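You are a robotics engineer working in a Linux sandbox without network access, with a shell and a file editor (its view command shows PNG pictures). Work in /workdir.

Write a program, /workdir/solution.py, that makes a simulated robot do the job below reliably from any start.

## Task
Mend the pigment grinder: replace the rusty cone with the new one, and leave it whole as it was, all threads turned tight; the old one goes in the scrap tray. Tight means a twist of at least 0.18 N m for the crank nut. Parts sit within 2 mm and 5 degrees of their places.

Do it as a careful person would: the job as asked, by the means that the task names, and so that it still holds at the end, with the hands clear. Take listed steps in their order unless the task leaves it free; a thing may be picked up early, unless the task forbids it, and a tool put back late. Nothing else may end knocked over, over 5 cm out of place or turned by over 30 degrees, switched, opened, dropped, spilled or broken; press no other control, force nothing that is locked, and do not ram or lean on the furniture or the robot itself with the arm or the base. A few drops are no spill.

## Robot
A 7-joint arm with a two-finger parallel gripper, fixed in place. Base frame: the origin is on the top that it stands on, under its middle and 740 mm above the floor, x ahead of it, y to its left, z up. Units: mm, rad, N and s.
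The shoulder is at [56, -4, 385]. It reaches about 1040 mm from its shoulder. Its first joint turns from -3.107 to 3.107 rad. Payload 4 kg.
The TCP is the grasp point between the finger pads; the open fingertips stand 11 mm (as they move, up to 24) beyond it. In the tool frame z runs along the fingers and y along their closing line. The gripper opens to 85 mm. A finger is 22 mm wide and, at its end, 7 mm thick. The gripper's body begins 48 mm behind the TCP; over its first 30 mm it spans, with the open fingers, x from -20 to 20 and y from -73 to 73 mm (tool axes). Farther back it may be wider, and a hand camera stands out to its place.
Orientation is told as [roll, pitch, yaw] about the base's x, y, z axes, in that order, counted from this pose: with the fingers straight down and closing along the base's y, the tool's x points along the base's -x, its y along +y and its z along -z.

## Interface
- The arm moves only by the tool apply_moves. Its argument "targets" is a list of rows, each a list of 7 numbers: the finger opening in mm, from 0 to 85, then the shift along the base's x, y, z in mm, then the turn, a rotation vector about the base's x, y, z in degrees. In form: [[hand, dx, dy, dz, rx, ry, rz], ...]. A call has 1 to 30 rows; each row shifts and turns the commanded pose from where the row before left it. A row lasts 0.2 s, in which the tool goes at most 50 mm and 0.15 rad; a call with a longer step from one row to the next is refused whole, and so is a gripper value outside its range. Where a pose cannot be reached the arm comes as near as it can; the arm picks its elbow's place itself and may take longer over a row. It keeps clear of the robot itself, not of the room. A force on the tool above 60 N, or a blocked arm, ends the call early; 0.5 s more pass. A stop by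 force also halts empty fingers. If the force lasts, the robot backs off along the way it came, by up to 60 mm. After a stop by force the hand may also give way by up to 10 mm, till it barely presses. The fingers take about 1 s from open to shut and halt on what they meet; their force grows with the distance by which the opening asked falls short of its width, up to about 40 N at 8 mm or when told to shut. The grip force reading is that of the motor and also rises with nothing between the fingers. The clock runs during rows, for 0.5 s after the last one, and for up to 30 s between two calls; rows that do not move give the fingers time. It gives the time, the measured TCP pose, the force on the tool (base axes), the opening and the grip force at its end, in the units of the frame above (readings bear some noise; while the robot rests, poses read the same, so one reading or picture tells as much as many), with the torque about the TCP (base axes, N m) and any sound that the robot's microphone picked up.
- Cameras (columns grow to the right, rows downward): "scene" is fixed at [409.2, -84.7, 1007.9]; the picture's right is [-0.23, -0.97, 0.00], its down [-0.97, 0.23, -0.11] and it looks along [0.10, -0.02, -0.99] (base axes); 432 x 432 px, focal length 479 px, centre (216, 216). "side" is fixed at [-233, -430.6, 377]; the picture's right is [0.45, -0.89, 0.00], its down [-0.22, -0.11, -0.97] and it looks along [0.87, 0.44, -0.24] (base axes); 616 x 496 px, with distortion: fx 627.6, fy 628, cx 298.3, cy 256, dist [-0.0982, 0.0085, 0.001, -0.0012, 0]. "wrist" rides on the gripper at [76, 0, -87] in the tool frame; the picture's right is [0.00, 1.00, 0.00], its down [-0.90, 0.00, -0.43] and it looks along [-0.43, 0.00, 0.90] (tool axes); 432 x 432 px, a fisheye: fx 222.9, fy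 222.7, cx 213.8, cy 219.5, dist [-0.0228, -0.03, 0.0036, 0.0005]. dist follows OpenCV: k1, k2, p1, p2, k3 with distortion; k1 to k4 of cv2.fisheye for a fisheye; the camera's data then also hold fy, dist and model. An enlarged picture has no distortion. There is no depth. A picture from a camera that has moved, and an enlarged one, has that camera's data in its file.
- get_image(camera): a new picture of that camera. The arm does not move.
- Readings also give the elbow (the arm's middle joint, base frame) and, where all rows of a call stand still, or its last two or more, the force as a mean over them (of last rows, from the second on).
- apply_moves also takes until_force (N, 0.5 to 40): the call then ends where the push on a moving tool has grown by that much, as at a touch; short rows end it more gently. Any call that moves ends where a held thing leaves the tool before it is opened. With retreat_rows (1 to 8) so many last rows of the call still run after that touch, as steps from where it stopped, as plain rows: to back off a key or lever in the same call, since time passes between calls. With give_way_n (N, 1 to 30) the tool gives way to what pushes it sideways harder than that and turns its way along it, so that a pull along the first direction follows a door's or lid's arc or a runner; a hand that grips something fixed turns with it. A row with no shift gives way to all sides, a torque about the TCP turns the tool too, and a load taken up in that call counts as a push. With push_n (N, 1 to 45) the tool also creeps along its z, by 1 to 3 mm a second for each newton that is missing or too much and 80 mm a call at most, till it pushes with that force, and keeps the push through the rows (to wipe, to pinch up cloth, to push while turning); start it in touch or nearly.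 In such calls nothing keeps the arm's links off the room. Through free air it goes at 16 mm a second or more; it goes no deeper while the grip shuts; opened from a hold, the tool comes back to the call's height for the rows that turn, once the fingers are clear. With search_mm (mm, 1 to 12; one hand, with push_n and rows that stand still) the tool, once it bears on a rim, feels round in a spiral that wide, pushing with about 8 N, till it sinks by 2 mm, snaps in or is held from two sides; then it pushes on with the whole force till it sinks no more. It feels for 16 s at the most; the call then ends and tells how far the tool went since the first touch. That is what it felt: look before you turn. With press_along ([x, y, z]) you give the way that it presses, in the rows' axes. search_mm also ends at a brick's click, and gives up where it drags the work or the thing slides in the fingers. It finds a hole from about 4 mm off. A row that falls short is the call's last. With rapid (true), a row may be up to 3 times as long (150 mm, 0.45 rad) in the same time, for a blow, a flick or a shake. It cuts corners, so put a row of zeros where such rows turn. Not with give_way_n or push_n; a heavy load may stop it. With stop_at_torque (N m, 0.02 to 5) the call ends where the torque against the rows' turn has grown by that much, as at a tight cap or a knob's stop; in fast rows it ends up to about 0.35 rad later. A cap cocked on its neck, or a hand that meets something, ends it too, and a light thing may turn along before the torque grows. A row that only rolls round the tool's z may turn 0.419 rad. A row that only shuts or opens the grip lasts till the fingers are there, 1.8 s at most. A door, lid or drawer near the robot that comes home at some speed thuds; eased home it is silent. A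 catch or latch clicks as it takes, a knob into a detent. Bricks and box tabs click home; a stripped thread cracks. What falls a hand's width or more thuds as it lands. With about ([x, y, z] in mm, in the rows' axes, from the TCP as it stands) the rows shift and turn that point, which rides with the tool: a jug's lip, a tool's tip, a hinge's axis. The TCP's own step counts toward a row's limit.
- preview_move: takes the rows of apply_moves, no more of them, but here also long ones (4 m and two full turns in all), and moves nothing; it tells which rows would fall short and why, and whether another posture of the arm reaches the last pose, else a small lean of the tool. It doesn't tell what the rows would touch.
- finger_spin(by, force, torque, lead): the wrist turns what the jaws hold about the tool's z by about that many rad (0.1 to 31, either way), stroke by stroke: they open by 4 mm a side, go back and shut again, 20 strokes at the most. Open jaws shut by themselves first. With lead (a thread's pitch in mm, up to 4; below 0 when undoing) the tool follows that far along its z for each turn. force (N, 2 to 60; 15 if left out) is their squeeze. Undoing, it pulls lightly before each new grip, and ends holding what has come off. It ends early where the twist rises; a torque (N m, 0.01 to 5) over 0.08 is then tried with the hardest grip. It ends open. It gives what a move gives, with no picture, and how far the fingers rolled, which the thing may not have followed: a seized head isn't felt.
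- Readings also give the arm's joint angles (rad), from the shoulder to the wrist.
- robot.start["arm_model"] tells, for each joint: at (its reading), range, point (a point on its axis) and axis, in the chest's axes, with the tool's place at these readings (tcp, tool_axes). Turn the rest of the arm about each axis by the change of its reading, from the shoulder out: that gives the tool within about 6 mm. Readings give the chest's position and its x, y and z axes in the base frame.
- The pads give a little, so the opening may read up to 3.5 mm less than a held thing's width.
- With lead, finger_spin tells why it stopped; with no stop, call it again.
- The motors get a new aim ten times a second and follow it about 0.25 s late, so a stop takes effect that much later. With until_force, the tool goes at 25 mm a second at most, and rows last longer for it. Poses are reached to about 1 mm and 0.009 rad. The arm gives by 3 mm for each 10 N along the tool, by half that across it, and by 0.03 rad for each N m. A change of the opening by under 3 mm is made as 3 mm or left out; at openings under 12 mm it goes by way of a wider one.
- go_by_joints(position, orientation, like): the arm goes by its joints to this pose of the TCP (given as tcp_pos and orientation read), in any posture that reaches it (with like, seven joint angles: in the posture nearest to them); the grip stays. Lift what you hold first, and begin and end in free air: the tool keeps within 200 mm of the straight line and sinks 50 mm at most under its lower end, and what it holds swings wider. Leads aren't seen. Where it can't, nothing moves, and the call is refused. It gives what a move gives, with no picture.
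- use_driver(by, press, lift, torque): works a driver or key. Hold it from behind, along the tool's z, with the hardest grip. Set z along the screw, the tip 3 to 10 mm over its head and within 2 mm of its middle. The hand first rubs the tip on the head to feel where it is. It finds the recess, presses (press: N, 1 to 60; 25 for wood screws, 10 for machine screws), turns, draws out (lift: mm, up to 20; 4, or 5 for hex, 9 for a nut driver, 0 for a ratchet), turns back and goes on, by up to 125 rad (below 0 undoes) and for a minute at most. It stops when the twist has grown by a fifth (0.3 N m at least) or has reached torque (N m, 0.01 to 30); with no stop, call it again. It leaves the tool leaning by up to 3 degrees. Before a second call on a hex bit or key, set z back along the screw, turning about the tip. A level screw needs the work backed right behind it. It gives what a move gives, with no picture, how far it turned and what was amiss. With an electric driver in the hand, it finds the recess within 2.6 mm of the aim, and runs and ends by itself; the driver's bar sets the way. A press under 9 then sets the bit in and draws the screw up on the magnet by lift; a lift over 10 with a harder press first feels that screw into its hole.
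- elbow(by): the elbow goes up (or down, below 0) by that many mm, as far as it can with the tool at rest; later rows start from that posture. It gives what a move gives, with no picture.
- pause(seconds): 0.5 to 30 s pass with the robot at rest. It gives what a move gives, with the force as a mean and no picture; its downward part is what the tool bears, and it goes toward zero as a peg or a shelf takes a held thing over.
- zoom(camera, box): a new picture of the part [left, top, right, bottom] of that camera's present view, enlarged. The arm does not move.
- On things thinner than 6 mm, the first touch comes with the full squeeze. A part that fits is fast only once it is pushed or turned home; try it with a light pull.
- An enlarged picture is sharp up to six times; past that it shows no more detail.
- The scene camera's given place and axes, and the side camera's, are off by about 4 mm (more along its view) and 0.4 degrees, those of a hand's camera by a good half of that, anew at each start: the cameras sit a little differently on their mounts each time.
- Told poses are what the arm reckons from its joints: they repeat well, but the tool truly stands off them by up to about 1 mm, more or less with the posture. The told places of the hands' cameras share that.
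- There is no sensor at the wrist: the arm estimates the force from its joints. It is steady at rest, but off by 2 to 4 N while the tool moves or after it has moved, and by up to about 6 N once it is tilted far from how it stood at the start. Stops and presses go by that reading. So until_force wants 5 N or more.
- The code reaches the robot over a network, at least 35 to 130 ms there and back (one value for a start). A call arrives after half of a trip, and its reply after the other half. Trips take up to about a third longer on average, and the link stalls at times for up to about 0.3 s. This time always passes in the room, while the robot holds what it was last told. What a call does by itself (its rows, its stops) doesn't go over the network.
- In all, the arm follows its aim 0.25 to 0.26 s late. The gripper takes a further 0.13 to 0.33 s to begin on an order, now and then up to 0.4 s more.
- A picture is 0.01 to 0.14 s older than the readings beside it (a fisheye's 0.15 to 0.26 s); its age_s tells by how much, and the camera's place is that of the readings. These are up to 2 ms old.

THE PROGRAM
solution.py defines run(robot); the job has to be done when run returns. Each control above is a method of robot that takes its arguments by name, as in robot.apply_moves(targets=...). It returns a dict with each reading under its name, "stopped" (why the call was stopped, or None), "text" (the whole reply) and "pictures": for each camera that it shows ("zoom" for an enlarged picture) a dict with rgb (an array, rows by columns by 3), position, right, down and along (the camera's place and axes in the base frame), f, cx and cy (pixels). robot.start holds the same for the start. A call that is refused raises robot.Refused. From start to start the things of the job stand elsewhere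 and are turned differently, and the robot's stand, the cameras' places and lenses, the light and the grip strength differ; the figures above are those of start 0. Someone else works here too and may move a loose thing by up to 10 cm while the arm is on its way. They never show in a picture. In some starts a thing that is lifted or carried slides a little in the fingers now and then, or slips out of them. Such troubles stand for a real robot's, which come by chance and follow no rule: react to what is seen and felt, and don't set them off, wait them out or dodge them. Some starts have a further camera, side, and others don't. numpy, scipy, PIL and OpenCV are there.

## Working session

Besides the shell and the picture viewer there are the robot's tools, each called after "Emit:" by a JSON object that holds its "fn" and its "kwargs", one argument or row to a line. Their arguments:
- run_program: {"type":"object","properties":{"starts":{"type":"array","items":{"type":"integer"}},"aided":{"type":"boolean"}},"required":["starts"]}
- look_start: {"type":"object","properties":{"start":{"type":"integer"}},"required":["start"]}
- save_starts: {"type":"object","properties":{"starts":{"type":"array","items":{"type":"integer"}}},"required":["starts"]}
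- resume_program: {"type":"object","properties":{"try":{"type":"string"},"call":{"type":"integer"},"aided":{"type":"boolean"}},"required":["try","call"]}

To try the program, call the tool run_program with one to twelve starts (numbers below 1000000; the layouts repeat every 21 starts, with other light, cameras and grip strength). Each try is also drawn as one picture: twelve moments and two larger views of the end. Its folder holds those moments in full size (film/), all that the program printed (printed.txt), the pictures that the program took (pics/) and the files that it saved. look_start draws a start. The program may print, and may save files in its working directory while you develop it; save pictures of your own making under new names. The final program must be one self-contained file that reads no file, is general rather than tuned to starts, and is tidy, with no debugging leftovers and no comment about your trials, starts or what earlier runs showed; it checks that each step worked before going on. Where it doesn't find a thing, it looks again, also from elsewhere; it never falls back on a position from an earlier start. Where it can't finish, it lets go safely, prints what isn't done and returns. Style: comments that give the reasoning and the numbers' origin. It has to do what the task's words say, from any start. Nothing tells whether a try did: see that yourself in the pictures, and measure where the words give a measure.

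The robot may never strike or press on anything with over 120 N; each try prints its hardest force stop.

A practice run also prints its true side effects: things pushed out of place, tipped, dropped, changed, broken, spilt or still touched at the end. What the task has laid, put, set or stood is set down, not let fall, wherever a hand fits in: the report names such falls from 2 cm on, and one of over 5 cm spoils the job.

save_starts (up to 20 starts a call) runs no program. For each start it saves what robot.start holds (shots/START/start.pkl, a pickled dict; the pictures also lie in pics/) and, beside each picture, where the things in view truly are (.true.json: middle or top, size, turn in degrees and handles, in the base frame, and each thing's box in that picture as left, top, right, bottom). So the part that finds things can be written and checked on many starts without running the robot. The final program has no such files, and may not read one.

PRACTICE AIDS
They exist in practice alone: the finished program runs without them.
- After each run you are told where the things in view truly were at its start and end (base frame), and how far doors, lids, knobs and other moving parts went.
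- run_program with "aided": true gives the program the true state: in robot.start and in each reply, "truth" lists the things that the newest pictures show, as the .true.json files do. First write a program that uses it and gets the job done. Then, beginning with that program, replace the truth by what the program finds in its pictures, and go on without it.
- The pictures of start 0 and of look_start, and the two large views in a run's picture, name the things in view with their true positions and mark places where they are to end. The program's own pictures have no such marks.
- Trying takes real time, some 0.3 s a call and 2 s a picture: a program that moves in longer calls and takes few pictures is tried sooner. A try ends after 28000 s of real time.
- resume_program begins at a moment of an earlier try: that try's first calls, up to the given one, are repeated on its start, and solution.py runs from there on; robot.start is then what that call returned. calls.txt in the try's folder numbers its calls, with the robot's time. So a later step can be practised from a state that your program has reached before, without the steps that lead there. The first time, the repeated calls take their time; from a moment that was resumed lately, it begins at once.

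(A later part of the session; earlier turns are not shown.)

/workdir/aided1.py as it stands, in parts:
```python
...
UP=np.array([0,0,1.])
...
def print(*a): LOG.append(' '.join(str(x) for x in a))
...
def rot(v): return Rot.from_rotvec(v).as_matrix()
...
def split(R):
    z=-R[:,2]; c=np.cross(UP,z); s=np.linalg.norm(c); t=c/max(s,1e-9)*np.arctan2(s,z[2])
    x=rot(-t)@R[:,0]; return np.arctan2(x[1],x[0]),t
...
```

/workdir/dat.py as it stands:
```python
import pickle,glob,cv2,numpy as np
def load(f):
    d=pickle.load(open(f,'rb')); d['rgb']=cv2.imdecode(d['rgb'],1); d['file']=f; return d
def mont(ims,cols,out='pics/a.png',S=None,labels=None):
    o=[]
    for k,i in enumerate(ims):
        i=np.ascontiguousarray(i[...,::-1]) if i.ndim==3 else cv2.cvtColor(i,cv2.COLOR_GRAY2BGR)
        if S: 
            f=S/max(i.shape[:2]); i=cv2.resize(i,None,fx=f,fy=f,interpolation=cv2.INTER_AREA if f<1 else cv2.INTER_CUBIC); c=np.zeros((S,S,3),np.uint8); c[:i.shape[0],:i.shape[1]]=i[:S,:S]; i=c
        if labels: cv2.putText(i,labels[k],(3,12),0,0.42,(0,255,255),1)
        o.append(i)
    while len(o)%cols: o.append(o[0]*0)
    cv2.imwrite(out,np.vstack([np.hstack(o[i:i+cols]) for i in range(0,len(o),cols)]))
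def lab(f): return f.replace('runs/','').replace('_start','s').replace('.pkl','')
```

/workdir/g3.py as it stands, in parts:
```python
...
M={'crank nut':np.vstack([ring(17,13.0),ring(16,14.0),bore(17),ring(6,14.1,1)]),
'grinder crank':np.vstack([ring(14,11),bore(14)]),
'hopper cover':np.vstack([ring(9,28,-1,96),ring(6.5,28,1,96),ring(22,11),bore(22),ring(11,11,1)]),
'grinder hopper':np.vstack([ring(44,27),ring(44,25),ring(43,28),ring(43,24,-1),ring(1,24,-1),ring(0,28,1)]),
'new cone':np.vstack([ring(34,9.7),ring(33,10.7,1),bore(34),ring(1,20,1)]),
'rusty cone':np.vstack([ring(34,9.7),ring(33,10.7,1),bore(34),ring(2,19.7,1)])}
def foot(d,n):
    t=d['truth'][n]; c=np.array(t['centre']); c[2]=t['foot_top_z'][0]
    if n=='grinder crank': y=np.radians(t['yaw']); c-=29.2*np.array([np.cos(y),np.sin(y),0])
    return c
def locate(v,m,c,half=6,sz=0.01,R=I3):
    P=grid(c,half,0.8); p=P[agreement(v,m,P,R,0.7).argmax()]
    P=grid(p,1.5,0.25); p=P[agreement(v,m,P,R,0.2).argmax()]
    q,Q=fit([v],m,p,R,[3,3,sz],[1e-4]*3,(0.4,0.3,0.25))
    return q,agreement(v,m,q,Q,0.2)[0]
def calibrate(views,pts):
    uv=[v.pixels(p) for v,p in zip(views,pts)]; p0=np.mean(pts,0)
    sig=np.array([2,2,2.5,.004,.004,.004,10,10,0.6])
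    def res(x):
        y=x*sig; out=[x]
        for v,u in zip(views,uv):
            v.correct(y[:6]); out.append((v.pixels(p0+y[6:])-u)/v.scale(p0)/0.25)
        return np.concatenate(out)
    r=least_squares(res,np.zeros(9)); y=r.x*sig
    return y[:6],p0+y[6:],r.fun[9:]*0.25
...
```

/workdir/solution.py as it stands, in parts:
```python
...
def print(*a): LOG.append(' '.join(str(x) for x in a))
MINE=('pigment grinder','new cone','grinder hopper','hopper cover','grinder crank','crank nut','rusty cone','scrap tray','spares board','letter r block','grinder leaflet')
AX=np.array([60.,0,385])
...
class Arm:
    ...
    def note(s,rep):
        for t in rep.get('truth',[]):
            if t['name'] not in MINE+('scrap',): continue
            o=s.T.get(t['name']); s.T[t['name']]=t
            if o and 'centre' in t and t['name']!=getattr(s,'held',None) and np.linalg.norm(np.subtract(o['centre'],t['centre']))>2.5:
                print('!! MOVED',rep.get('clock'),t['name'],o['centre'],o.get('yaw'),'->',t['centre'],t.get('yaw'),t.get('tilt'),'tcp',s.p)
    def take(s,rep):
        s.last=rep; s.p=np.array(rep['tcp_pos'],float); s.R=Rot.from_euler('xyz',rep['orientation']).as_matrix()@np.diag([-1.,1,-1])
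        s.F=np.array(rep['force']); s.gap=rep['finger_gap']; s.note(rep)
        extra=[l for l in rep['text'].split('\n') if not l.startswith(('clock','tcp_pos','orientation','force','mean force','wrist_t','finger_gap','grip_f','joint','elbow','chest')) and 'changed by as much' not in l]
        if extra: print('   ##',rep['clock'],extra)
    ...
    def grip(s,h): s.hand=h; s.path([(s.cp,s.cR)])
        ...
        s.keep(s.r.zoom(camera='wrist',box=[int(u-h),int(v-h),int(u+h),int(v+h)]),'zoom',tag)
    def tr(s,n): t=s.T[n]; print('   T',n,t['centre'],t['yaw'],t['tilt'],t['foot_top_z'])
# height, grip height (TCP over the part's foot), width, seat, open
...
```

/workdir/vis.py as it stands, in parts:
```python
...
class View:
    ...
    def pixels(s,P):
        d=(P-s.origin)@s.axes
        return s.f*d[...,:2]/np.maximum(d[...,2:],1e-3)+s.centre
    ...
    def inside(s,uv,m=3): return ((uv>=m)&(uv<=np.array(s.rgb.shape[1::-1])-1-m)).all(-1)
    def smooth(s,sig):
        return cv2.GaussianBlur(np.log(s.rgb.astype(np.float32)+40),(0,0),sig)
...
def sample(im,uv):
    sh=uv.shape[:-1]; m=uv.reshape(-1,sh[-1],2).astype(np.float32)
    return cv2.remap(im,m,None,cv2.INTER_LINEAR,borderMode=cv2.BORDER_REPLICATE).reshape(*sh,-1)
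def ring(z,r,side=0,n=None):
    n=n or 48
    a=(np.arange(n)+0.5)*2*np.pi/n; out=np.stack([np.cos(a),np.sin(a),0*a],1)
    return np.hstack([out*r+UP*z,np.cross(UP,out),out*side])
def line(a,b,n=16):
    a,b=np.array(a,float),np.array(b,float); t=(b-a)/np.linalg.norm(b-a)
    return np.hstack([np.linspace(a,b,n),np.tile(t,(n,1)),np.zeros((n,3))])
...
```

```bash
cd /workdir && cat > g5.py <<'EOF'
from g3 import *
TC=pickle.load(open('tcal.pkl','rb'))
def gmag(v):
    im=v.smooth(0.8); g=np.sqrt((cv2.Sobel(im,-1,1,0)**2+cv2.Sobel(im,-1,0,1)**2).sum(2))/8; return (g/(g+0.08)).astype(np.float32)
ims=[]
# spindle + grinder body
rs=np.arange(1,60,0.1); zs=np.arange(70,-3,-0.1); acc=np.zeros((2,len(zs),len(rs))); r2=np.arange(1,7,0.02); z2=np.arange(133,118,-0.02); acc2=np.zeros((2,len(z2),len(r2))); cnt=0; pics=[]
for r in runs:
    for f in sorted(glob.glob(r+'/d*_laid_cone.pkl')+glob.glob(r+'/d*_near_cone.pkl')+glob.glob(r+'/d*_far_cone.pkl')):
        d=load(f); G=np.array([*d['truth']['pigment grinder']['centre'][:2],0]); v=View(d,TC[r])
        if np.hypot(*(G-d['p'])[:2])>5: continue
        q,s=locate(v,ring(129,3.2),G,2.5); g=gmag(v); cnt+=1; a0=np.arctan2(*(v.origin-q)[1::-1])
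        if 'far' not in f: pics.append(v.rgb)
        for k in (0,1):
            for a in a0+k*np.pi+np.linspace(-1.6,1.6,25):
                e=np.array([np.cos(a),np.sin(a),0])
                acc[k]+=sample(g,v.pixels(q+rs[None,:,None]*e+zs[:,None,None]*UP))[...,0]
                acc2[k]+=sample(g,v.pixels(q+r2[None,:,None]*e+z2[:,None,None]*UP))[...,0]
for A,R_,Z_,th in ((acc,rs,zs,0.3),(acc2,r2,z2,0.5)):
    A/=cnt*25; S=A.mean(0); mx=(S==ndimage.maximum_filter(S,size=(31,15)))&(S>th)
    print([(round(float(R_[j]),1),round(float(Z_[i]),1),round(float(S[i,j]),2)) for i,j in zip(*np.nonzero(mx))][:14])
    ims.append(np.clip(np.dstack([A[0],A[1],A[1]*0])*400,0,255).astype(np.uint8))
# crank: ortho at several heights, averaged
for z in (6,21):
  o=[]
  for r in runs:
    for f in sorted(glob.glob(r+'/d*_far_crank.pkl'))[1:]:
        d=load(f); v=View(d,TC[r]); c=foot(d,'grinder crank'); q,s=locate(v,M['grinder crank'],c); R=rot(UP*np.radians(d['truth']['grinder crank']['yaw']))
        X=np.stack([*np.meshgrid(np.arange(-20,80,0.2),np.arange(25,-25,-0.2))],-1); X=np.dstack([X,0*X[...,0]+z])
        o.append(sample(v.rgb,v.pixels(q+X@R.T)))
  im=np.mean(o,0).astype(np.uint8)
  for x in range(-20,80,10): cv2.line(im,((x+20)*5,0),((x+20)*5,12),(0,0,0),1)
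  ims.append(im)
ims[2:]=[np.vstack(ims[2:])]
mont(ims+pics[:3],3,S=600)
EOF
python g5.py
```

```text
[(11.5, 70.0, 0.36), (14.0, 70.0, 0.33), (1.0, 67.3, 0.52), (23.4, 64.1, 0.41), (9.4, 62.8, 0.37), (3.5, 60.6, 0.39), (8.6, 60.1, 0.37), (6.6, 54.0, 0.36), (10.8, 53.7, 0.34), (1.0, 52.6, 0.39), (20.0, 51.7, 0.42), (29.5, 51.6, 0.62), (33.2, 51.3, 0.37), (9.0, 48.6, 0.34)]
[(3.1, 128.9, 0.72), (1.0, 122.5, 0.56), (3.6, 118.2, 0.64)]
```

View /workdir/pics/a.png

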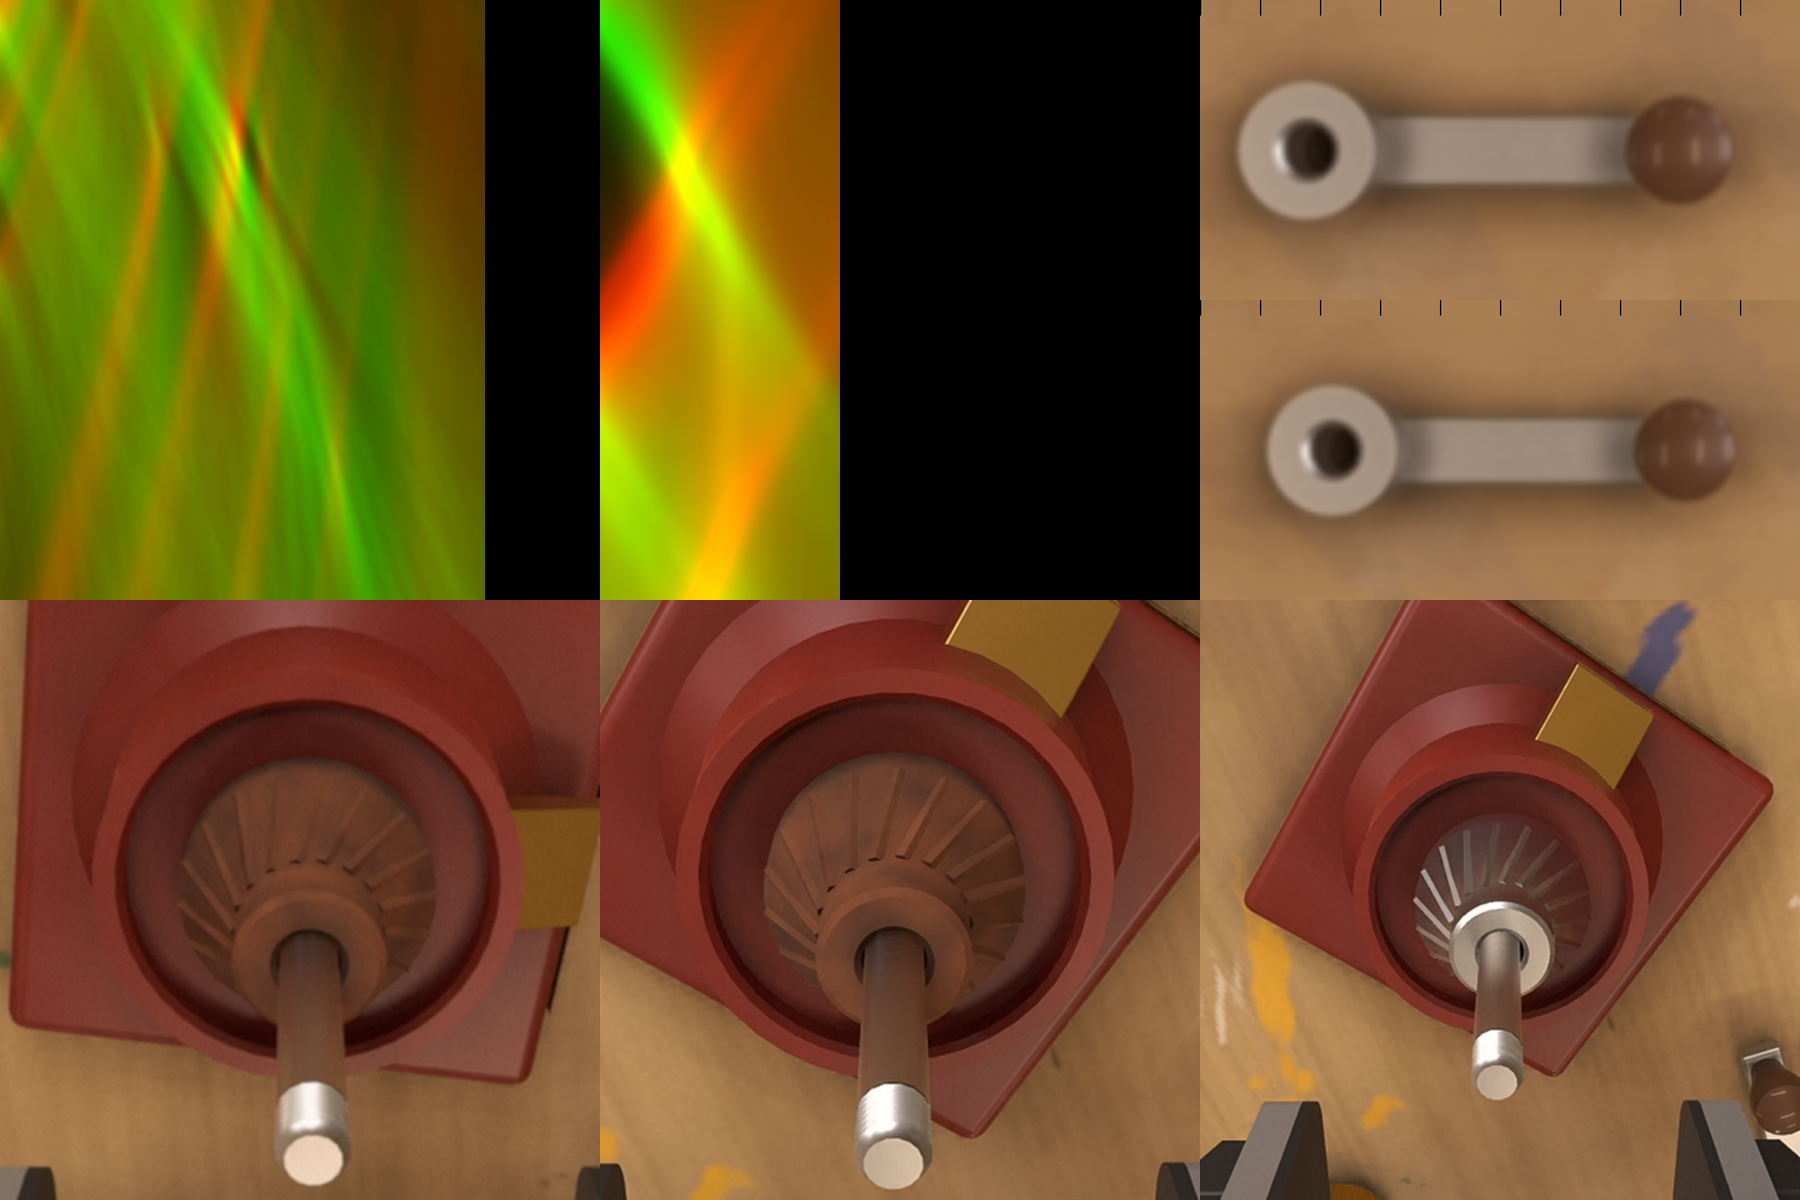

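```bash
cd /workdir && cat > g6.py <<'EOF'
from g3 import *
import json
def chroma(rgb):
    l=np.log(rgb.astype(np.float32)+6); return l[...,0]-l[...,1],l[...,1]-l[...,2],l.mean(-1)
def med(v,P): 
    uv=v.pixels(P); return np.median(np.stack(chroma(sample(v.rgb,uv[None])[0]),-1),0)
def circ(c,r,z): return ring(z,r)[:,:3]+[c[0],c[1],0]
for i in range(20):
    s=pickle.load(open(f'shots/{i}/start.pkl','rb')); v=View(s['pictures']['scene'])
    T={t['name']:t for t in json.load(open(f'shots/{i}/pics/000_scene.true.json'))['things']}
    G=T['pigment grinder']['centre']; w=med(v,circ(G,100,0))
    print(i,'wood',w.round(2),'red',(med(v,circ(G,46,14))-w).round(2),'tray',(med(v,circ(T['scrap']['top'],30,4))-w).round(2), 'floor',(med(v,circ([np.array(G[:2])@np.array([[np.cos(.9),-np.sin(.9)],[np.sin(.9),np.cos(.9)]])][0],60,0))-w).round(2))
TC=pickle.load(open('tcal.pkl','rb'))
for n,tag,rr,z in (('crank nut','nut',9,17),('grinder crank','crank',8,14),('hopper cover','cover',18,10),('grinder hopper','hopper',26,44),('new cone','cone',7.5,34),('rusty cone','cone',7.5,34)):
    C=[];W=[]
    for r in runs:
        for f in sorted(sum([glob.glob(r+f'/d*_{k}_{tag}.pkl') for k in ('far','near','laid','lifted')],[])):
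            d=load(f)
            if n not in d['truth'] or d['truth'][n]['tilt']>4: continue
            v=View(d,TC[r]); c=foot(d,n)
            if np.hypot(*(c-d['p'])[:2])>45 or d['p'][2]-c[2]<20 or not v.inside(v.pixels(c+z*UP),20) or (tag=='cone' and d['truth'][n].get('centre')[2]<30 and 'lifted' in f): continue
            q,s=locate(v,M[n],c,3)
            if s>0.45: C.append(med(v,circ(q,rr,q[2]+z)))
    C=np.array(C); print(n,len(C),np.percentile(C,[0,5,50,95,100],axis=0).T.round(2).tolist())
for r in runs:
    d=load(sorted(glob.glob(r+'/d*_scan.pkl'))[1]); v=View(d); G=d['truth']['pigment grinder']['centre']; w=med(v,circ(G,100,0)); print(r[5:],w.round(2),(med(v,circ(G,46,14))-w).round(2))
EOF
python g6.py | sed 's/0000[0-9]*//g; s/9999[0-9]*/9/g'
```

```text
0 wood [0.29 0.45 4.83] red [ 0.25 -0.21 -0.66] tray [-0.28 -0.51 -0.  ] floor [-0.12 -0.23 -0.21]
1 wood [0.22 0.35 5.03] red [ 0.45 -0.2  -0.65] tray [-0.27 -0.47 -0.15] floor [-0.1  -0.2  -0.28]
2 wood [0.26 0.42 4.66] red [ 0.49 -0.19 -0.82] tray [-0.37 -0.59 -0.33] floor [-0.11 -0.21 -0.32]
3 wood [0.26 0.39 4.79] red [ 0.46 -0.2  -0.74] tray [-0.35 -0.56 -0.24] floor [-0.12 -0.23 -0.29]
4 wood [0.27 0.4  4.95] red [ 0.43 -0.22 -0.82] tray [-0.35 -0.55 -0.3 ] floor [-0.15 -0.28  0.2 ]
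5 wood [0.26 0.39 4.96] red [ 0.29 -0.19 -0.64] tray [-0.37 -0.57 -0.35] floor [-0.09 -0.2  -0.27]
6 wood [0.29 0.42 4.92] red [ 0.45 -0.24 -0.65] tray [-0.35 -0.58 -0.26] floor [-0.1  -0.21 -0.18]
7 wood [0.22 0.37 4.89] red [ 0.43 -0.21 -0.71] tray [-0.29 -0.52 -0.13] floor [-0.11 -0.21 -0.34]
8 wood [0.26 0.38 4.71] red [ 0.46 -0.2  -0.69] tray [-0.33 -0.53 -0.16] floor [-0.12 -0.2  -0.33]
9 wood [0.26 0.4  4.89] red [ 0.47 -0.2  -0.65] tray [-0.34 -0.55 -0.2 ] floor [-0.12 -0.21 -0.16]
10 wood [0.23 0.38 4.81] red [ 0.31 -0.23 -0.54] tray [-0.27 -0.46 -0.  ] floor [-0.12 -0.22 -0.24]
11 wood [0.29 0.42 5.14] red [ 0.42 -0.2  -0.67] tray [-0.36 -0.55 -0.24] floor [-0.11 -0.21 -0.25]
12 wood [0.25 0.42 4.83] red [ 0.41 -0.2  -0.79] tray [-0.37 -0.59 -0.28] floor [-0.1  -0.22 -0.3 ]
13 wood [0.33 0.41 4.79] red [ 0.36 -0.19 -0.65] tray [-0.28 -0.48 -0.17] floor [-0.12 -0.21 -0.29]
14 wood [0.27 0.4  4.8 ] red [ 0.42 -0.18 -0.74] tray [-0.33 -0.54 -0.16] floor [-0.12 -0.22 -0.26]
15 wood [0.28 0.42 4.71] red [ 0.45 -0.2  -0.85] tray [-0.4  -0.6  -0.34] floor [-0.13 -0.23 -0.22]
16 wood [0.32 0.42 4.83] red [ 0.37 -0.2  -0.63] tray [-0.29 -0.5  -0.11] floor [-0.13 -0.21 -0.35]
17 wood [0.27 0.44 4.83] red [ 0.34 -0.25 -0.66] tray [-0.3  -0.53 -0.26] floor [-0.11 -0.22 -0.32]
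18 wood [0.26 0.42 4.98] red [ 0.45 -0.22 -0.7 ] tray [-0.33 -0.55 -0.28] floor [-0.1  -0.21 -0.16]
19 wood [0.25 0.39 4.8 ] red [ 0.45 -0.2  -0.76] tray [-0.35 -0.54 -0.29] floor [-0.11 -0.2  -0.27]
crank nut 52 [[0.29, 0.3, 0.39, 0.52, 0.55], [0.82, 0.84, 0.92, 0.99, 1.02], [3.76, 3.97, 4.53, 4.78, 4.83]]
grinder crank 81 [[0.04, 0.04, 0.13, 0.27, 0.28], [0.07, 0.07, 0.14, 0.19, 0.21], [4.51, 4.69, 5.01, 5.3, 5.36]]
hopper cover 80 [[0.0, 0.03, 0.13, 0.28, 0.29], [0.0, 0.03, 0.11, 0.19, 0.2], [3.64, 3.75, 4.02, 4.23, 4.32]]
grinder hopper 79 [[0.27, 0.29, 0.37, 0.49, 0.54], [0.71, 0.76, 0.89, 0.97, 1.01], [3.64, 3.93, 4.57, 4.89, 4.96]]
new cone 27 [[0.02, 0.04, 0.09, 0.14, 0.17], [0.05, 0.05, 0.11, 0.14, 0.18], [4.79, 4.87, 5.14, 5.47, 5.52]]
rusty cone 30 [[0.34, 0.38, 0.46, 0.63, 0.65], [0.2, 0.24, 0.3, 0.41, 0.42], [3.8, 3.82, 4.31, 4.5, 4.56]]
008_start0 [0.3  0.44 4.79] [ 0.43 -0.23 -0.69]
008_start2 [0.27 0.42 4.84] [ 0.43 -0.23 -0.71]
009_start1 [0.24 0.37 4.98] [ 0.45 -0.19 -0.71]
009_start11 [0.3  0.43 4.84] [ 0.45 -0.22 -0.68]
009_start13 [0.27 0.4  4.89] [ 0.44 -0.21 -0.69]
009_start3 [0.29 0.42 4.8 ] [ 0.43 -0.22 -0.75]
009_start5 [0.22 0.36 4.86] [ 0.45 -0.22 -0.72]
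009_start6 [0.41 0.5  4.88] [ 0.45 -0.23 -0.64]
009_start8 [0.19 0.34 4.77] [ 0.44 -0.22 -0.67]
009_start9 [0.24 0.4  4.79] [ 0.42 -0.22 -0.62]
```

```bash
cd /workdir && df -h . | tail -1 && python -c "
import pickle,numpy as np
for i in (0,3,7,12):
    s=pickle.load(open(f'shots/{i}/start.pkl','rb')); print(s['chest position'],s['tcp_pos'],s['orientation'],np.round(s['joint angles'],2))
print(s.keys()); print(s['arm_model']); print({k:v for k,v in s['pictures']['wrist'].items() if k!='rgb'})
" && cat > g7.py <<'EOF'
from g3 import *
exec(open('g5.py').read().split('ims=[]')[0])
os_=np.arange(46,56,0.1); zs=np.arange(24,-3,-0.1); acc=np.zeros((2,len(zs),len(os_))); cnt=np.zeros(2)
for r in runs:
    for f in sorted(glob.glob(r+'/d*_far_*.pkl')+glob.glob(r+'/d*_cal.pkl')[:1]+glob.glob(r+'/d*_laid_*.pkl')):
        d=load(f); t=d['truth']['pigment grinder']; G=np.array([*t['centre'][:2],0]); v=View(d,TC[r]); g=gmag(v)
        for k in range(4):
            R=rot(UP*(np.radians(t['yaw'])+k*np.pi/2)); near=int((v.origin-G)@R[:,0]>52)
            for y in (-40,-30,30,40):
                X=G+os_[None,:,None]*R[:,0]+zs[:,None,None]*UP+y*R[:,1]; uv=v.pixels(X)
                if v.inside(uv).all(): acc[near]+=sample(g,uv)[...,0]; cnt[near]+=1
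acc/=cnt[:,None,None]
for S in acc:
    mx=(S==ndimage.maximum_filter(S,size=(41,21)))&(S>0.2); print([(round(float(os_[j]),1),round(float(zs[i]),1),round(float(S[i,j]),2)) for i,j in zip(*np.nonzero(mx))][:8])
EOF
python g7.py
```

```text
/dev/vda        252G  1.8G   80G   3% /
[-0.2, 0.1, 384.8] [315.6, -299.7, 342.8] [0.0, 0.0, 0.002] [-0.8   0.27  0.08  1.76 -0.02  1.12 -2.25]
[0.2, -0.1, 384.8] [427.2, 336.3, 302.2] [0.0, 0.0, 0.0] [ 0.62  0.55 -0.19  1.48  0.11  1.13  2.31]
[-0.1, 0.0, 384.8] [380.3, -381.9, 302.4] [-0.002, 0.0, 0.002] [-0.82  0.53  0.08  1.48 -0.04  1.13 -2.23]
[-0.0, 0.0, 384.6] [433.6, 241.6, 303.8] [0.0, -0.002, -0.002] [ 0.29  0.46 -0.41  1.66  0.2   1.07  2.38]
dict_keys(['stopped', 'text', 'clock', 'tcp_pos', 'orientation', 'force', 'wrist_torque', 'finger_gap', 'grip_force', 'joint angles', 'elbow', 'chest position', 'chest axes', 'pictures', 'arm_model'])
{'at': [0.28658, 0.45745, -0.41382, 1.65789, 0.20438, 1.06797, 2.37958], 'range': [[-3.05433, 3.05433], [-2.19911, 2.19911], [-3.05433, 3.05433], [0.03491, 2.53073], [-3.05433, 3.05433], [-2.04204, 2.04204], [-3.05433, 3.05433]], 'point': [[60.0, 0.0, -128.3], [61.5, -5.2, 0.0], [152.5, 15.0, 188.8], [237.7, 46.2, 378.7], [366.2, 177.2, 279.5], [433.4, 241.3, 228.6], [433.4, 241.6, 61.1]], 'axis': [[0.0, 0.0, 1.0], [-0.2826, 0.9592, 0.0], [-0.4237, -0.1248, -0.8972], [-0.6048, 0.7764, 0.1776], [-0.6349, -0.6046, 0.481], [-0.6897, 0.7241, -0.0003], [-0.001, -0.0005, 1.0]], 'slides': [False, False, False, False, False, False, False], 'tcp': [433.5, 241.6, -80.9], 'tool_axes': [[-1.0, 0.0008, -0.001], [0.0008, 1.0, 0.0005], [0.001, 0.0005, -1.0]]}
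{'position': array([358. , 241. , 390.1]), 'right': array([0.001 , 1.    , 0.0012]), 'down': array([ 0.9017, -0.0014,  0.4325]), 'along': array([ 4.325e-01,  6.000e-04, -9.017e-01]), 'f': 222.9, 'cx': 213.8, 'cy': 219.5, 'fy': 222.7, 'dist': array([-0.0228, -0.03  ,  0.0036,  0.0005]), 'model': 'fisheye', 'age_s': 0.184}
[(51.4, 10.7, 0.51)]
[(51.9, 17.4, 0.49), (51.5, 9.1, 0.51), (51.5, 6.1, 0.51)]
```

```bash
cd /workdir && cat > core.py <<'EOF'
"""Replace the rusty cone of the pigment grinder and leave the grinder whole and tight.

The grinder is a stack on one spindle: cone, hopper, cover, crank and nut. The program unscrews
the nut, lays the parts out on free bench, sets the rusty cone into the scrap tray and builds the
stack again round the new cone. Every part is found by matching its rims, which are circles of
known size, to the edges in the hand camera's pictures, and is looked at again before each grip.

Units are mm, rad, N and N m, in the base frame unless a comment says otherwise. The sizes of
the parts are measured from calibrated pictures of them.
"""
import cv2
import numpy as np
from scipy import ndimage
from scipy.optimize import least_squares
from scipy.spatial.transform import Rotation


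class Mishap(Exception):
    """A step didn't work, but may after a new look."""


class Failure(Exception):
    """The job can't be finished."""


# ---------------------------------------------------------------------------------- geometry

UP = np.array([0.0, 0.0, 1.0])
FLAT = np.array([1.0, 1.0, 0.0])
UPRIGHT = np.eye(3)


def turn(vector):
    return Rotation.from_rotvec(vector).as_matrix()


def wrap(angle):
    return (angle + np.pi) % (2 * np.pi) - np.pi


def way(angle):
    """The level unit vector at this angle from the base's x."""
    return np.stack([np.cos(angle), np.sin(angle), np.zeros_like(angle, float)], -1)


def length(vector):
    return np.linalg.norm(vector, axis=-1)


def tilt_of(axis):
    """The rotation vector that takes the vertical to this axis."""
    normal = np.cross(UP, axis)
    return normal / max(length(normal), 1e-9) * np.arctan2(length(normal), axis[2])


def yaw_of(axes):
    """Where the x of these axes points once their z is set vertical."""
    x = turn(-tilt_of(axes[:, 2] * np.sign(axes[2, 2]))) @ axes[:, 0]
    return np.arctan2(x[1], x[0])


def tool_axes(heading, tilt=(0, 0, 0)):
    """Fingers down, the camera's side towards the heading, and all that tilted."""
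    return turn(tilt) @ turn(heading * UP) @ np.diag([1.0, -1.0, -1.0])


def grid(centre, half, step):
    line = np.arange(-round(half / step), round(half / step) + 1) * step
    x, y = np.meshgrid(line, line)
    return centre + np.stack([x, y, 0 * x], -1)


# ------------------------------------------------------------------------------------- parts
# A shape is a list of edge points in the part's own axes (origin in the middle of its foot).
# Each row holds the point, the edge's direction there, and the normal of a face that has to
# face the camera for the edge to show (zero if it always shows).

NEAR, FAR = 1, -1


def rim(height, radius, side=0, count=48):
    out = way((np.arange(count) + 0.5) * 2 * np.pi / count)
    return np.hstack([out * radius + UP * height, np.cross(UP, out), out * side])


def straight(start, end, count=16):
    along = np.subtract(end, start) / length(np.subtract(end, start))
    return np.hstack([np.linspace(start, end, count), np.tile([*along, 0, 0, 0], (count, 1))])


def shifted(shape, offset):
    return shape + np.r_[offset, np.zeros(6)]


def bore(height):
    """The 8.6 mm bore with its 1 mm chamfer."""
    return np.vstack([rim(height, 5.3, count=32), rim(height - 1, 4.3, FAR, 32)])


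# Colours are (log red/green, log green/blue, log brightness) less those of the bench's wood,
# which takes out the light and the camera's colour cast. Each is a lowest and a highest triple.
WOOD = (-0.10, -0.11, -0.65), (0.11, 0.14, 0.50)
RED = (0.20, -0.45, -1.40), (0.90, -0.05, -0.30)
BLUE = (-1.20, -1.30, -1.50), (-0.15, -0.38, 0.50)
BRASS = (-0.15, 0.18, -1.60), (0.40, 0.90, 0.60)
STEEL = (-0.45, -0.55, -0.55), (0.05, -0.12, 1.00)
BLACK = (-0.45, -0.55, -1.70), (0.10, -0.10, -0.35)
RUST = (0.03, -0.30, -1.50), (0.50, 0.10, -0.05)


class Part:
    """What a part looks like, how it is held, and where it is believed to be.

    face is a circle (height, radius) on which its colour shows; pinch is the height at which
    the pads' ends bear, and width its width there; seat is its foot's height in the grinder.
    """

    def __init__(self, name, shape, colour, face, top, radius, pinch, width, seat, lever=None):
        self.name, self.colour, self.face = name, colour, rim(*face)[:, :3]
        self.top, self.radius, self.pinch, self.width, self.seat = top, radius, pinch, width, seat
        self.round = np.vstack(shape)
        self.lever = lever
        self.shape = np.vstack(shape + [lever]) if lever is not None else self.round
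        self.opening = min(width + 24, 80)
        self.foot, self.axes = None, UPRIGHT
        self.lost = True

    def middle(self):
        return self.foot + self.axes @ [0 if self.lever is None else KNOB / 2, 0, self.top / 2]

    def extent(self):
        """The radius round its middle that a picture of it has to cover."""
        return 54 if self.lever is not None else np.hypot(self.radius, self.top / 2) + 12


KNOB = 61  # from the crank's bore to its knob
SPINDLE_TOP = 129
SPINDLE_TIP = rim(SPINDLE_TOP, 3.1)
RECESS = np.vstack([rim(52, 29.5, count=64), rim(52, 33.2, count=32)])  # it takes the hopper
BASE = np.vstack([straight(a + 11 * UP, b + 11 * UP) for a, b in (
    (way(k) * 51.6 - way(k + np.pi / 2) * 44, way(k) * 51.6 + way(k + np.pi / 2) * 44)
    for k in np.arange(4) * np.pi / 2)])


def make_parts():
    cone = [rim(34, 9.7), rim(33, 10.7, NEAR), bore(34), rim(1.5, 19.9, NEAR)]
    hopper = [rim(44, 27), rim(44, 25), rim(43, 28), rim(43, 24, FAR), rim(1, 24, FAR),
              rim(0, 28, NEAR)]
    cover = [rim(9, 28, FAR, 96), rim(6.5, 28, NEAR, 96), rim(22, 11), bore(22), rim(11, 11, NEAR)]
    lever = np.vstack([straight((16, y, 5), (48, y, 5)) for y in (-5.5, 5.5)]
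                      + [shifted(rim(21.5, 8.6, count=24), (KNOB, 0, 0))])
    nut = [rim(17, 13), rim(16, 14), bore(17), rim(6, 14.1, NEAR)]
    return (Part('rusty cone', cone, RUST, (34, 7.5), 34, 20, 29, 22, 46),
            Part('new cone', cone, STEEL, (34, 7.5), 34, 20, 29, 22, 46),
            Part('hopper', hopper, BRASS, (44, 26), 44, 28, 30, 56, 46),
            Part('cover', cover, BLACK, (10, 19), 22, 28, 17, 22, 84),
            Part('crank', [rim(14, 11), bore(14)], STEEL, (14, 8), 30, 11, 7, 22, 106, lever),
            Part('nut', nut, BRASS, (17, 9), 17, 14, 11, 28, 120))


# ---------------------------------------------------------------------------------- pictures

GOOD_MATCH = 0.5  # a rim that is there scores 0.6 to 0.9, wood grain and paint below 0.4


def within(colours, limits):
    return ((colours >= limits[0]) & (colours <= limits[1])).all(-1)


class View:
    """A picture without distortion and the camera that took it."""

    def __init__(self, picture, correction=np.zeros(6), wood=None):
        self.rgb = picture['rgb'].astype(np.float32)
        self.focal = picture['f']
        self.centre = np.array([picture['cx'], picture['cy']]) - 0.5
        self.told = (np.array(picture['position'], float),
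                     np.column_stack([picture['right'], picture['down'], picture['along']]))
        self.correct(correction)
        self.wood = self.wood_colour() if wood is None else wood
        self.fields = {}

    def correct(self, correction):
        """Shift and turn the told camera by six numbers in its own axes."""
        origin, axes = self.told
        self.origin, self.axes = origin + axes @ correction[:3], axes @ turn(correction[3:])

    def local(self, points):
        return (points - self.origin) @ self.axes

    def pixels(self, points):
        local = self.local(points)
        return self.focal * local[..., :2] / np.maximum(local[..., 2:], 1e-3) + self.centre

    def scale(self, point):
        """Pixels per mm at this point."""
        return self.focal / max(self.local(point)[2], 30)

    def shows(self, pixels):
        return ((pixels >= 2) & (pixels <= np.array(self.rgb.shape[1::-1]) - 3)).all(-1)

    @staticmethod
    def sample(image, pixels):
        table = np.clip(pixels, -1e4, 1e4).reshape(-1, pixels.shape[-2], 2).astype(np.float32)
        values = cv2.remap(image, table, None, cv2.INTER_LINEAR, borderMode=cv2.BORDER_REPLICATE)
        return values.reshape(*pixels.shape[:-1], -1)

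    def tints(self):
        log = np.log(cv2.GaussianBlur(self.rgb, (0, 0), 0.8) + 6)
        return np.dstack([log[..., 0] - log[..., 1], log[..., 1] - log[..., 2], log.mean(2)])

    def wood_colour(self):
        """The bench is by far the largest light orange thing in a wide picture."""
        tints = self.tints()
        orange = tints[within(tints, ((0.1, 0.29, 4.3), (0.55, 0.65, 6)))]
        return np.median(orange, 0) if len(orange) else np.array([0.27, 0.4, 4.8])

    def colours(self, points):
        """The colour at each point, relative to the wood; NaN outside the picture."""
        pixels = self.pixels(points)
        values = self.sample(self.tints(), pixels) - self.wood
        return np.where(self.shows(pixels)[..., None], values, np.nan)

    def smoothed(self, sigma):
        # The logarithm lets edges on the black cover count like those on bright steel.
        return cv2.GaussianBlur(np.log(self.rgb + 40), (0, 0), sigma)

    def edge_field(self, sigma):
        """Edge direction as a complex number of twice the angle, of size 1 on a clear edge."""
        sigma = round(sigma, 1)
        if sigma not in self.fields:
            image = self.smoothed(sigma)
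            dx, dy = (cv2.Sobel(image, -1, *order) * sigma / 8 for order in ((1, 0), (0, 1)))
            xx, yy, xy = (dx * dx).sum(2), (dy * dy).sum(2), (dx * dy).sum(2)
            self.fields[sigma] = (xx - yy + 2j * xy) / (xx + yy + 0.03 ** 2)  # 0.03: the grain
        return self.fields[sigma]

    def outline(self, shape, foot, axes):
        """The shape's points that face the camera, their pixels, and their normals there."""
        points = foot + shape[:, :3] @ axes.T
        sight = (self.origin - points) / length(self.origin - points)[:, None]
        facing = (((shape[:, 6:] @ axes.T) * sight).sum(1) > 0.08) | ~shape[:, 6:].any(1)
        pixels = self.pixels(points)
        along = self.pixels(points + 0.1 * shape[:, 3:6] @ axes.T) - pixels
        normals = along[:, ::-1] * [1, -1] / np.maximum(length(along), 1e-9)[:, None]
        return shape[facing, :3], pixels[facing], normals[facing]

    def match(self, shape, feet, axes, blur=0.2):
        """For each foot, how well the picture's edges run along the shape's (-1 to 1)."""
        feet = np.reshape(feet, (-1, 3))
        field = self.edge_field(max(1.0, blur * self.scale(feet.mean(0))))
        points, _, normals = self.outline(shape, feet.mean(0), axes)
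        wanted = (normals[:, 0] - 1j * normals[:, 1]) ** 2
        scores = []
        for some in np.array_split(feet, len(feet) // 4000 + 1):
            pixels = self.pixels(some[:, None] + points @ axes.T)
            shown = self.shows(pixels)
            index = np.rint(pixels * shown[..., None]).astype(int)
            scores.append(((field[index[..., 1], index[..., 0]] * wanted).real * shown).mean(1))
        return np.concatenate(scores)

    def nearest_edges(self, pixels, normals, reach):
        """The edge next to each pixel along its normal, and how clear it is (0 to 1)."""
        steps = np.arange(-np.ceil(2 * reach + 2), np.ceil(2 * reach + 2) + 0.1, 0.5)
        lines = self.sample(self.smoothed(1.0), pixels[:, None] + steps[:, None] * normals[:, None])
        slope = length(lines[:, 2:] - lines[:, :-2])
        before, here, after, steps = slope[:, :-2], slope[:, 1:-1], slope[:, 2:], steps[2:-2]
        clear = (here > before) * (here >= after) * here ** 2 / (here ** 2 + 0.05 ** 2)
        best = np.arange(len(pixels)), (clear * np.exp(-0.5 * (steps / reach) ** 2)).argmax(1)
        bend = np.minimum(before - 2 * here + after, -1e-9)
        offset = steps[best[1]] + np.clip(0.25 * (before - after) / bend, -0.5, 0.5)[best]
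        return pixels + offset[:, None] * normals, clear[best]


def refine(views, shape, foot, axes, lift=0.0, tilt=0.0, yaw=0.0):
    """Fit a pose to the edges. The foot is free to shift level; lift, tilt and yaw say by about
    how much it may change in those ways."""
    slack = np.array([3, 3, lift, tilt, tilt, yaw])
    change = np.zeros(6)

    def pose(change):
        return foot + (change * slack)[:3], turn((change * slack)[3:]) @ axes

    def misses(change):
        at, held = pose(change)
        rows = [change]
        for view, points, edges, normals, clear, unit in seen:
            miss = ((view.pixels(at + points @ held.T) - edges) * normals).sum(1) / unit
            rows.append(np.sqrt(clear / 2) * miss / np.sqrt(1 + miss ** 2))  # outliers level off
        return np.concatenate(rows)

    for reach in (0.7, 0.4, 0.3, 0.25):  # mm; neighbouring rims lie 1 mm apart
        seen = []
        for view in views:
            points, pixels, normals = view.outline(shape, *pose(change))
            shown, span = view.shows(pixels), reach * view.scale(foot)
            if shown.any():
                edges, clear = view.nearest_edges(pixels[shown], normals[shown], max(1.0, span))
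                seen.append((view, points[shown], edges, normals[shown], clear, max(0.5, 0.4 * span)))
        change = least_squares(misses, change, method='lm').x
    return pose(change)


def best_place(view, shape, foot, axes, half):
    """The best matching foot within half mm of this one, at its height."""
    for half, step in ((half, 0.8), (1.2, 0.3)):
        feet = grid(foot, half, step).reshape(-1, 3)
        foot = feet[view.match(shape, feet, axes, 0.8 * step).argmax()]
    return foot


def best_yaw(view, shape, foot, yaws):
    scores = [view.match(shape, foot, turn(yaw * UP), 0.8)[0] for yaw in yaws]
    return turn(yaws[np.argmax(scores)] * UP)


def peaks(scores, places, count, apart):
    """The places of the highest local maxima, which lie at least so many cells apart."""
    top = scores == ndimage.maximum_filter(scores, 2 * apart + 1)
    order = np.argsort(-scores[top])[:count]
    return list(zip(scores[top][order], places[top][order]))


def has_colour(view, part, foot, axes):
    colours = view.colours(foot + part.face @ axes.T)
    return within(colours, part.colour).mean() > 0.4


def candidates(view, part, centre, half):
    """Poses in a wide picture at which this part may stand, upright or leaning, best first."""
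    feet = grid(centre, half, 1.5)
    stances = [UPRIGHT] + [turn(0.3 * way(k * np.pi / 3)) for k in range(6)]
    found = []
    for axes in stances:
        scores = view.match(part.round, feet, axes, 1.0).reshape(feet.shape[:2])
        for score, foot in peaks(scores, feet, 5, 8):
            if score > 0.3 and has_colour(view, part, foot, axes):
                foot, held = refine([view], part.round, foot, axes, tilt=0.1)
                if part.lever is not None:
                    held = best_yaw(view, part.lever, foot, np.arange(0, 2 * np.pi, 0.03))
                found.append((view.match(part.shape, foot, held)[0], foot, held))
        if found and max(entry[0] for entry in found) > 0.7:
            break
    found.sort(key=lambda entry: -entry[0])
    return [entry[1:] for entry in found if entry[0] > GOOD_MATCH - 0.05]


def red_bases(view, centre, half):
    """Places where a dark red plate stands on wood. The leaflet's grinders stand on white."""
    cells = grid(centre * FLAT + 15 * UP, half, 4.0)
    colours = view.colours(cells)
    distance = length(grid(np.zeros(3), 112, 4.0))

    def share(mask, region):
        return cv2.filter2D(mask.astype(np.float32), -1, region / region.sum())

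    red = share(within(colours, RED), distance < 56)
    wood = share(within(colours, WOOD), (distance > 76) & (distance < 112))
    return [cell * FLAT for score, cell in peaks(red * wood, cells, 3, 15) if score > 0.06]


def blue_tray(view, centre, half):
    """The middle of a whole blue square of the tray's size (110 mm), or None."""
    cells = grid(centre * FLAT + 22 * UP, half, 2.0)  # just under its rim
    blue = ndimage.binary_closing(within(view.colours(cells), BLUE), iterations=2)
    labels, count = ndimage.label(ndimage.binary_opening(blue, iterations=1))
    for label in 1 + np.argsort(-np.bincount(labels.ravel())[1:])[:3]:
        middle, sides, _ = cv2.minAreaRect(cells[labels == label][:, :2].astype(np.float32))
        if 95 < min(sides) and max(sides) < 140:
            return np.array([*middle, 0.0])
    return None


class Bench:
    """A map of the bench top, from wide pictures taken at several places."""

    STEP = 3.0

    def __init__(self, views, grinder):
        self.cells = grid(grinder, 510, self.STEP)
        colours = np.array([view.colours(self.cells) for view in views])
        wood = within(colours, WOOD).any(0)
        # Paint lies flat, so it looks the same from two places; whatever stands up does not.
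        same = np.any([length(a - b) < 0.22 for k, a in enumerate(colours) for b in colours[:k]], 0)
        top = self.grown(self.grown(wood, -3), 21) | (length(self.cells - grinder) < 70)
        labels, _ = ndimage.label(self.grown(top, -18))
        top = ndimage.binary_fill_holes(labels == labels[self.index(grinder)])
        things = self.grown(self.grown(top & ~wood & ~same, -4), 4)
        self.to_edge = self.distance(top) - self.distance(~top)
        self.to_thing = self.distance(~things)

    def distance(self, mask):
        return ndimage.distance_transform_edt(np.pad(mask, 1))[1:-1, 1:-1] * self.STEP

    def grown(self, mask, by):
        return self.distance(mask) > -by if by < 0 else self.distance(~mask) <= by

    def index(self, points):
        index = np.rint((points - self.cells[0, 0]) / self.STEP).astype(int)
        index = np.clip(index, 0, len(self.cells) - 1)
        return index[..., 1], index[..., 0]

    def inset(self, points):
        """How far inside the bench's edge and the leaflet's foot these points lie."""
        return self.to_edge[self.index(points)]

    def clearance(self, points):
        return np.minimum(self.inset(points), self.to_thing[self.index(points)])


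# --------------------------------------------------------------------------------------- arm

WRIST = 310            # from the TCP back to the wrist joint
WRIST_REACH = 258, 700  # radii round the first joint within which the wrist gets over the bench
PAD_END = 18           # the pads bear this far beyond the TCP; the fingers end 5 mm further


class Arm:
    """Absolute moves on top of the robot's relative rows, and the hand camera."""

    def __init__(self, robot):
        start = robot.start
        self.robot = robot
        self.pivot = np.add(start['chest position'], start['arm_model']['point'][0]) * FLAT
        self.opening = min(85.0, start['finger_gap'])
        self.held = None
        self.read(start)
        self.aim, self.aim_axes = self.position, self.axes
        self.lens = start['pictures']['wrist']
        camera = np.column_stack([self.lens['right'], self.lens['down'], self.lens['along']])
        self.camera = self.axes.T @ (self.lens['position'] - self.position), self.axes.T @ camera
        self.correction = np.zeros(6)
        self.wood = None

    def read(self, reply):
        self.position = np.array(reply['tcp_pos'], float)
        self.axes = (Rotation.from_euler('xyz', reply['orientation']).as_matrix()
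                     @ np.diag([-1.0, 1.0, -1.0]))
        self.gap, self.twist = reply['finger_gap'], reply['wrist_torque'][2]

    def azimuth(self, point):
        return np.arctan2(point[..., 1] - self.pivot[1], point[..., 0] - self.pivot[0])

    def radius(self, point):
        return length((point - self.pivot) * FLAT)

    def lean(self, point, tilt=np.zeros(3)):
        """This tilt of the tool, with as much lean added as the wrist needs to get there."""
        radius = self.radius(point + turn(tilt) @ UP * WRIST)
        angle = np.arcsin(np.clip((np.clip(radius, *WRIST_REACH) - radius) / WRIST, -0.6, 0.6))
        return tilt + angle * way(self.azimuth(point) + np.pi / 2)

    def follow(self, poses, **options):
        """Go through these poses, one a row. Tells whether the tool got to the last."""
        for first in range(0, len(poses), 30):
            rows = []
            for position, axes in poses[first:first + 30]:
                rotation = Rotation.from_matrix(axes @ self.aim_axes.T).as_rotvec(degrees=True)
                rows.append([float(x) for x in (self.opening, *(position - self.aim), *rotation)])
                self.aim, self.aim_axes = position, axes
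            reply = self.robot.apply_moves(targets=rows, **options)
            self.read(reply)
            short = bool(reply['stopped']) or length(self.position - self.aim) > 6
            if short or 'push_n' in options:  # the robot then counts on from where it is
                self.aim, self.aim_axes = self.position, self.axes
            if self.held and self.gap < self.held.width - 5:  # the pads give by 3.5 mm at most
                part, self.held, self.held.lost = self.held, None, True
                part.foot = self.position * FLAT
                raise Mishap(f'the {part.name} slipped out of the fingers')
            if short:
                return False
        return True

    def move(self, position, axes=None, step=45, settle=False, **options):
        """Swing round the first joint to a pose. The heading is counted from the arm's own
        direction, which is the last joint's angle, so that joint never crosses its stop."""
        axes = self.aim_axes if axes is None else axes
        start, end = ([self.azimuth(p), self.radius(p), p[2], wrap(yaw_of(a) - self.azimuth(p)),
                       *tilt_of(-a[:, 2])] for p, a in ((self.aim, self.aim_axes), (position, axes)))
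        change = np.subtract(end, start)
        change[0] = wrap(change[0])
        travel = length([change[0] * max(start[1], end[1]), change[1], change[2]])
        rotation = abs(change[0] + change[3]) + length(change[4:])
        count = int(np.ceil(max(1, travel / step, rotation / 0.14)))
        poses = []
        for azimuth, radius, height, heading, *tilt in np.linspace(start, start + change, count + 1)[1:]:
            poses.append((self.pivot + way(azimuth) * radius + UP * height,
                          tool_axes(azimuth + heading, tilt)))
        # The arm lags by 0.25 s and a picture by as much: two still rows keep it sharp in place.
        return self.follow(poses + poses[-1:] * (2 * settle), **options)

    def roll(self, angle, about, rise=0.0, step=0.4, **options):
        """Turn about the vertical through a point, rising evenly."""
        count = int(np.ceil(abs(angle) / step))
        turns = [(k / count, turn(UP * angle * k / count)) for k in range(1, count + 1)]
        return self.follow([(about + spin @ (self.aim - about) + UP * rise * share, spin @ self.aim_axes)
                            for share, spin in turns], **options)

    def fingers(self, opening):
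        self.opening = opening
        self.follow([(self.aim, self.aim_axes)])

    def mean_twist(self):
        """The torque about the vertical at rest; single readings are too noisy."""
        readings = []
        for _ in range(5):
            self.read(self.robot.pause(seconds=0.5))
            readings.append(self.twist)
        return np.mean(readings)

    def look(self, point, radius):
        """An enlarged hand picture of a ball round this point."""
        origin, axes = self.camera
        x, y, z = axes.T @ (self.axes.T @ (point - self.position) - origin)
        angle = np.arctan2(np.hypot(x, y), z)
        angle *= np.polyval([*self.lens['dist'][::-1], 1], angle ** 2)  # the fisheye's law
        middle = self.lens['f'] * angle * np.array([x, y]) / max(np.hypot(x, y), 1e-9)
        size = self.lens['rgb'].shape[0]
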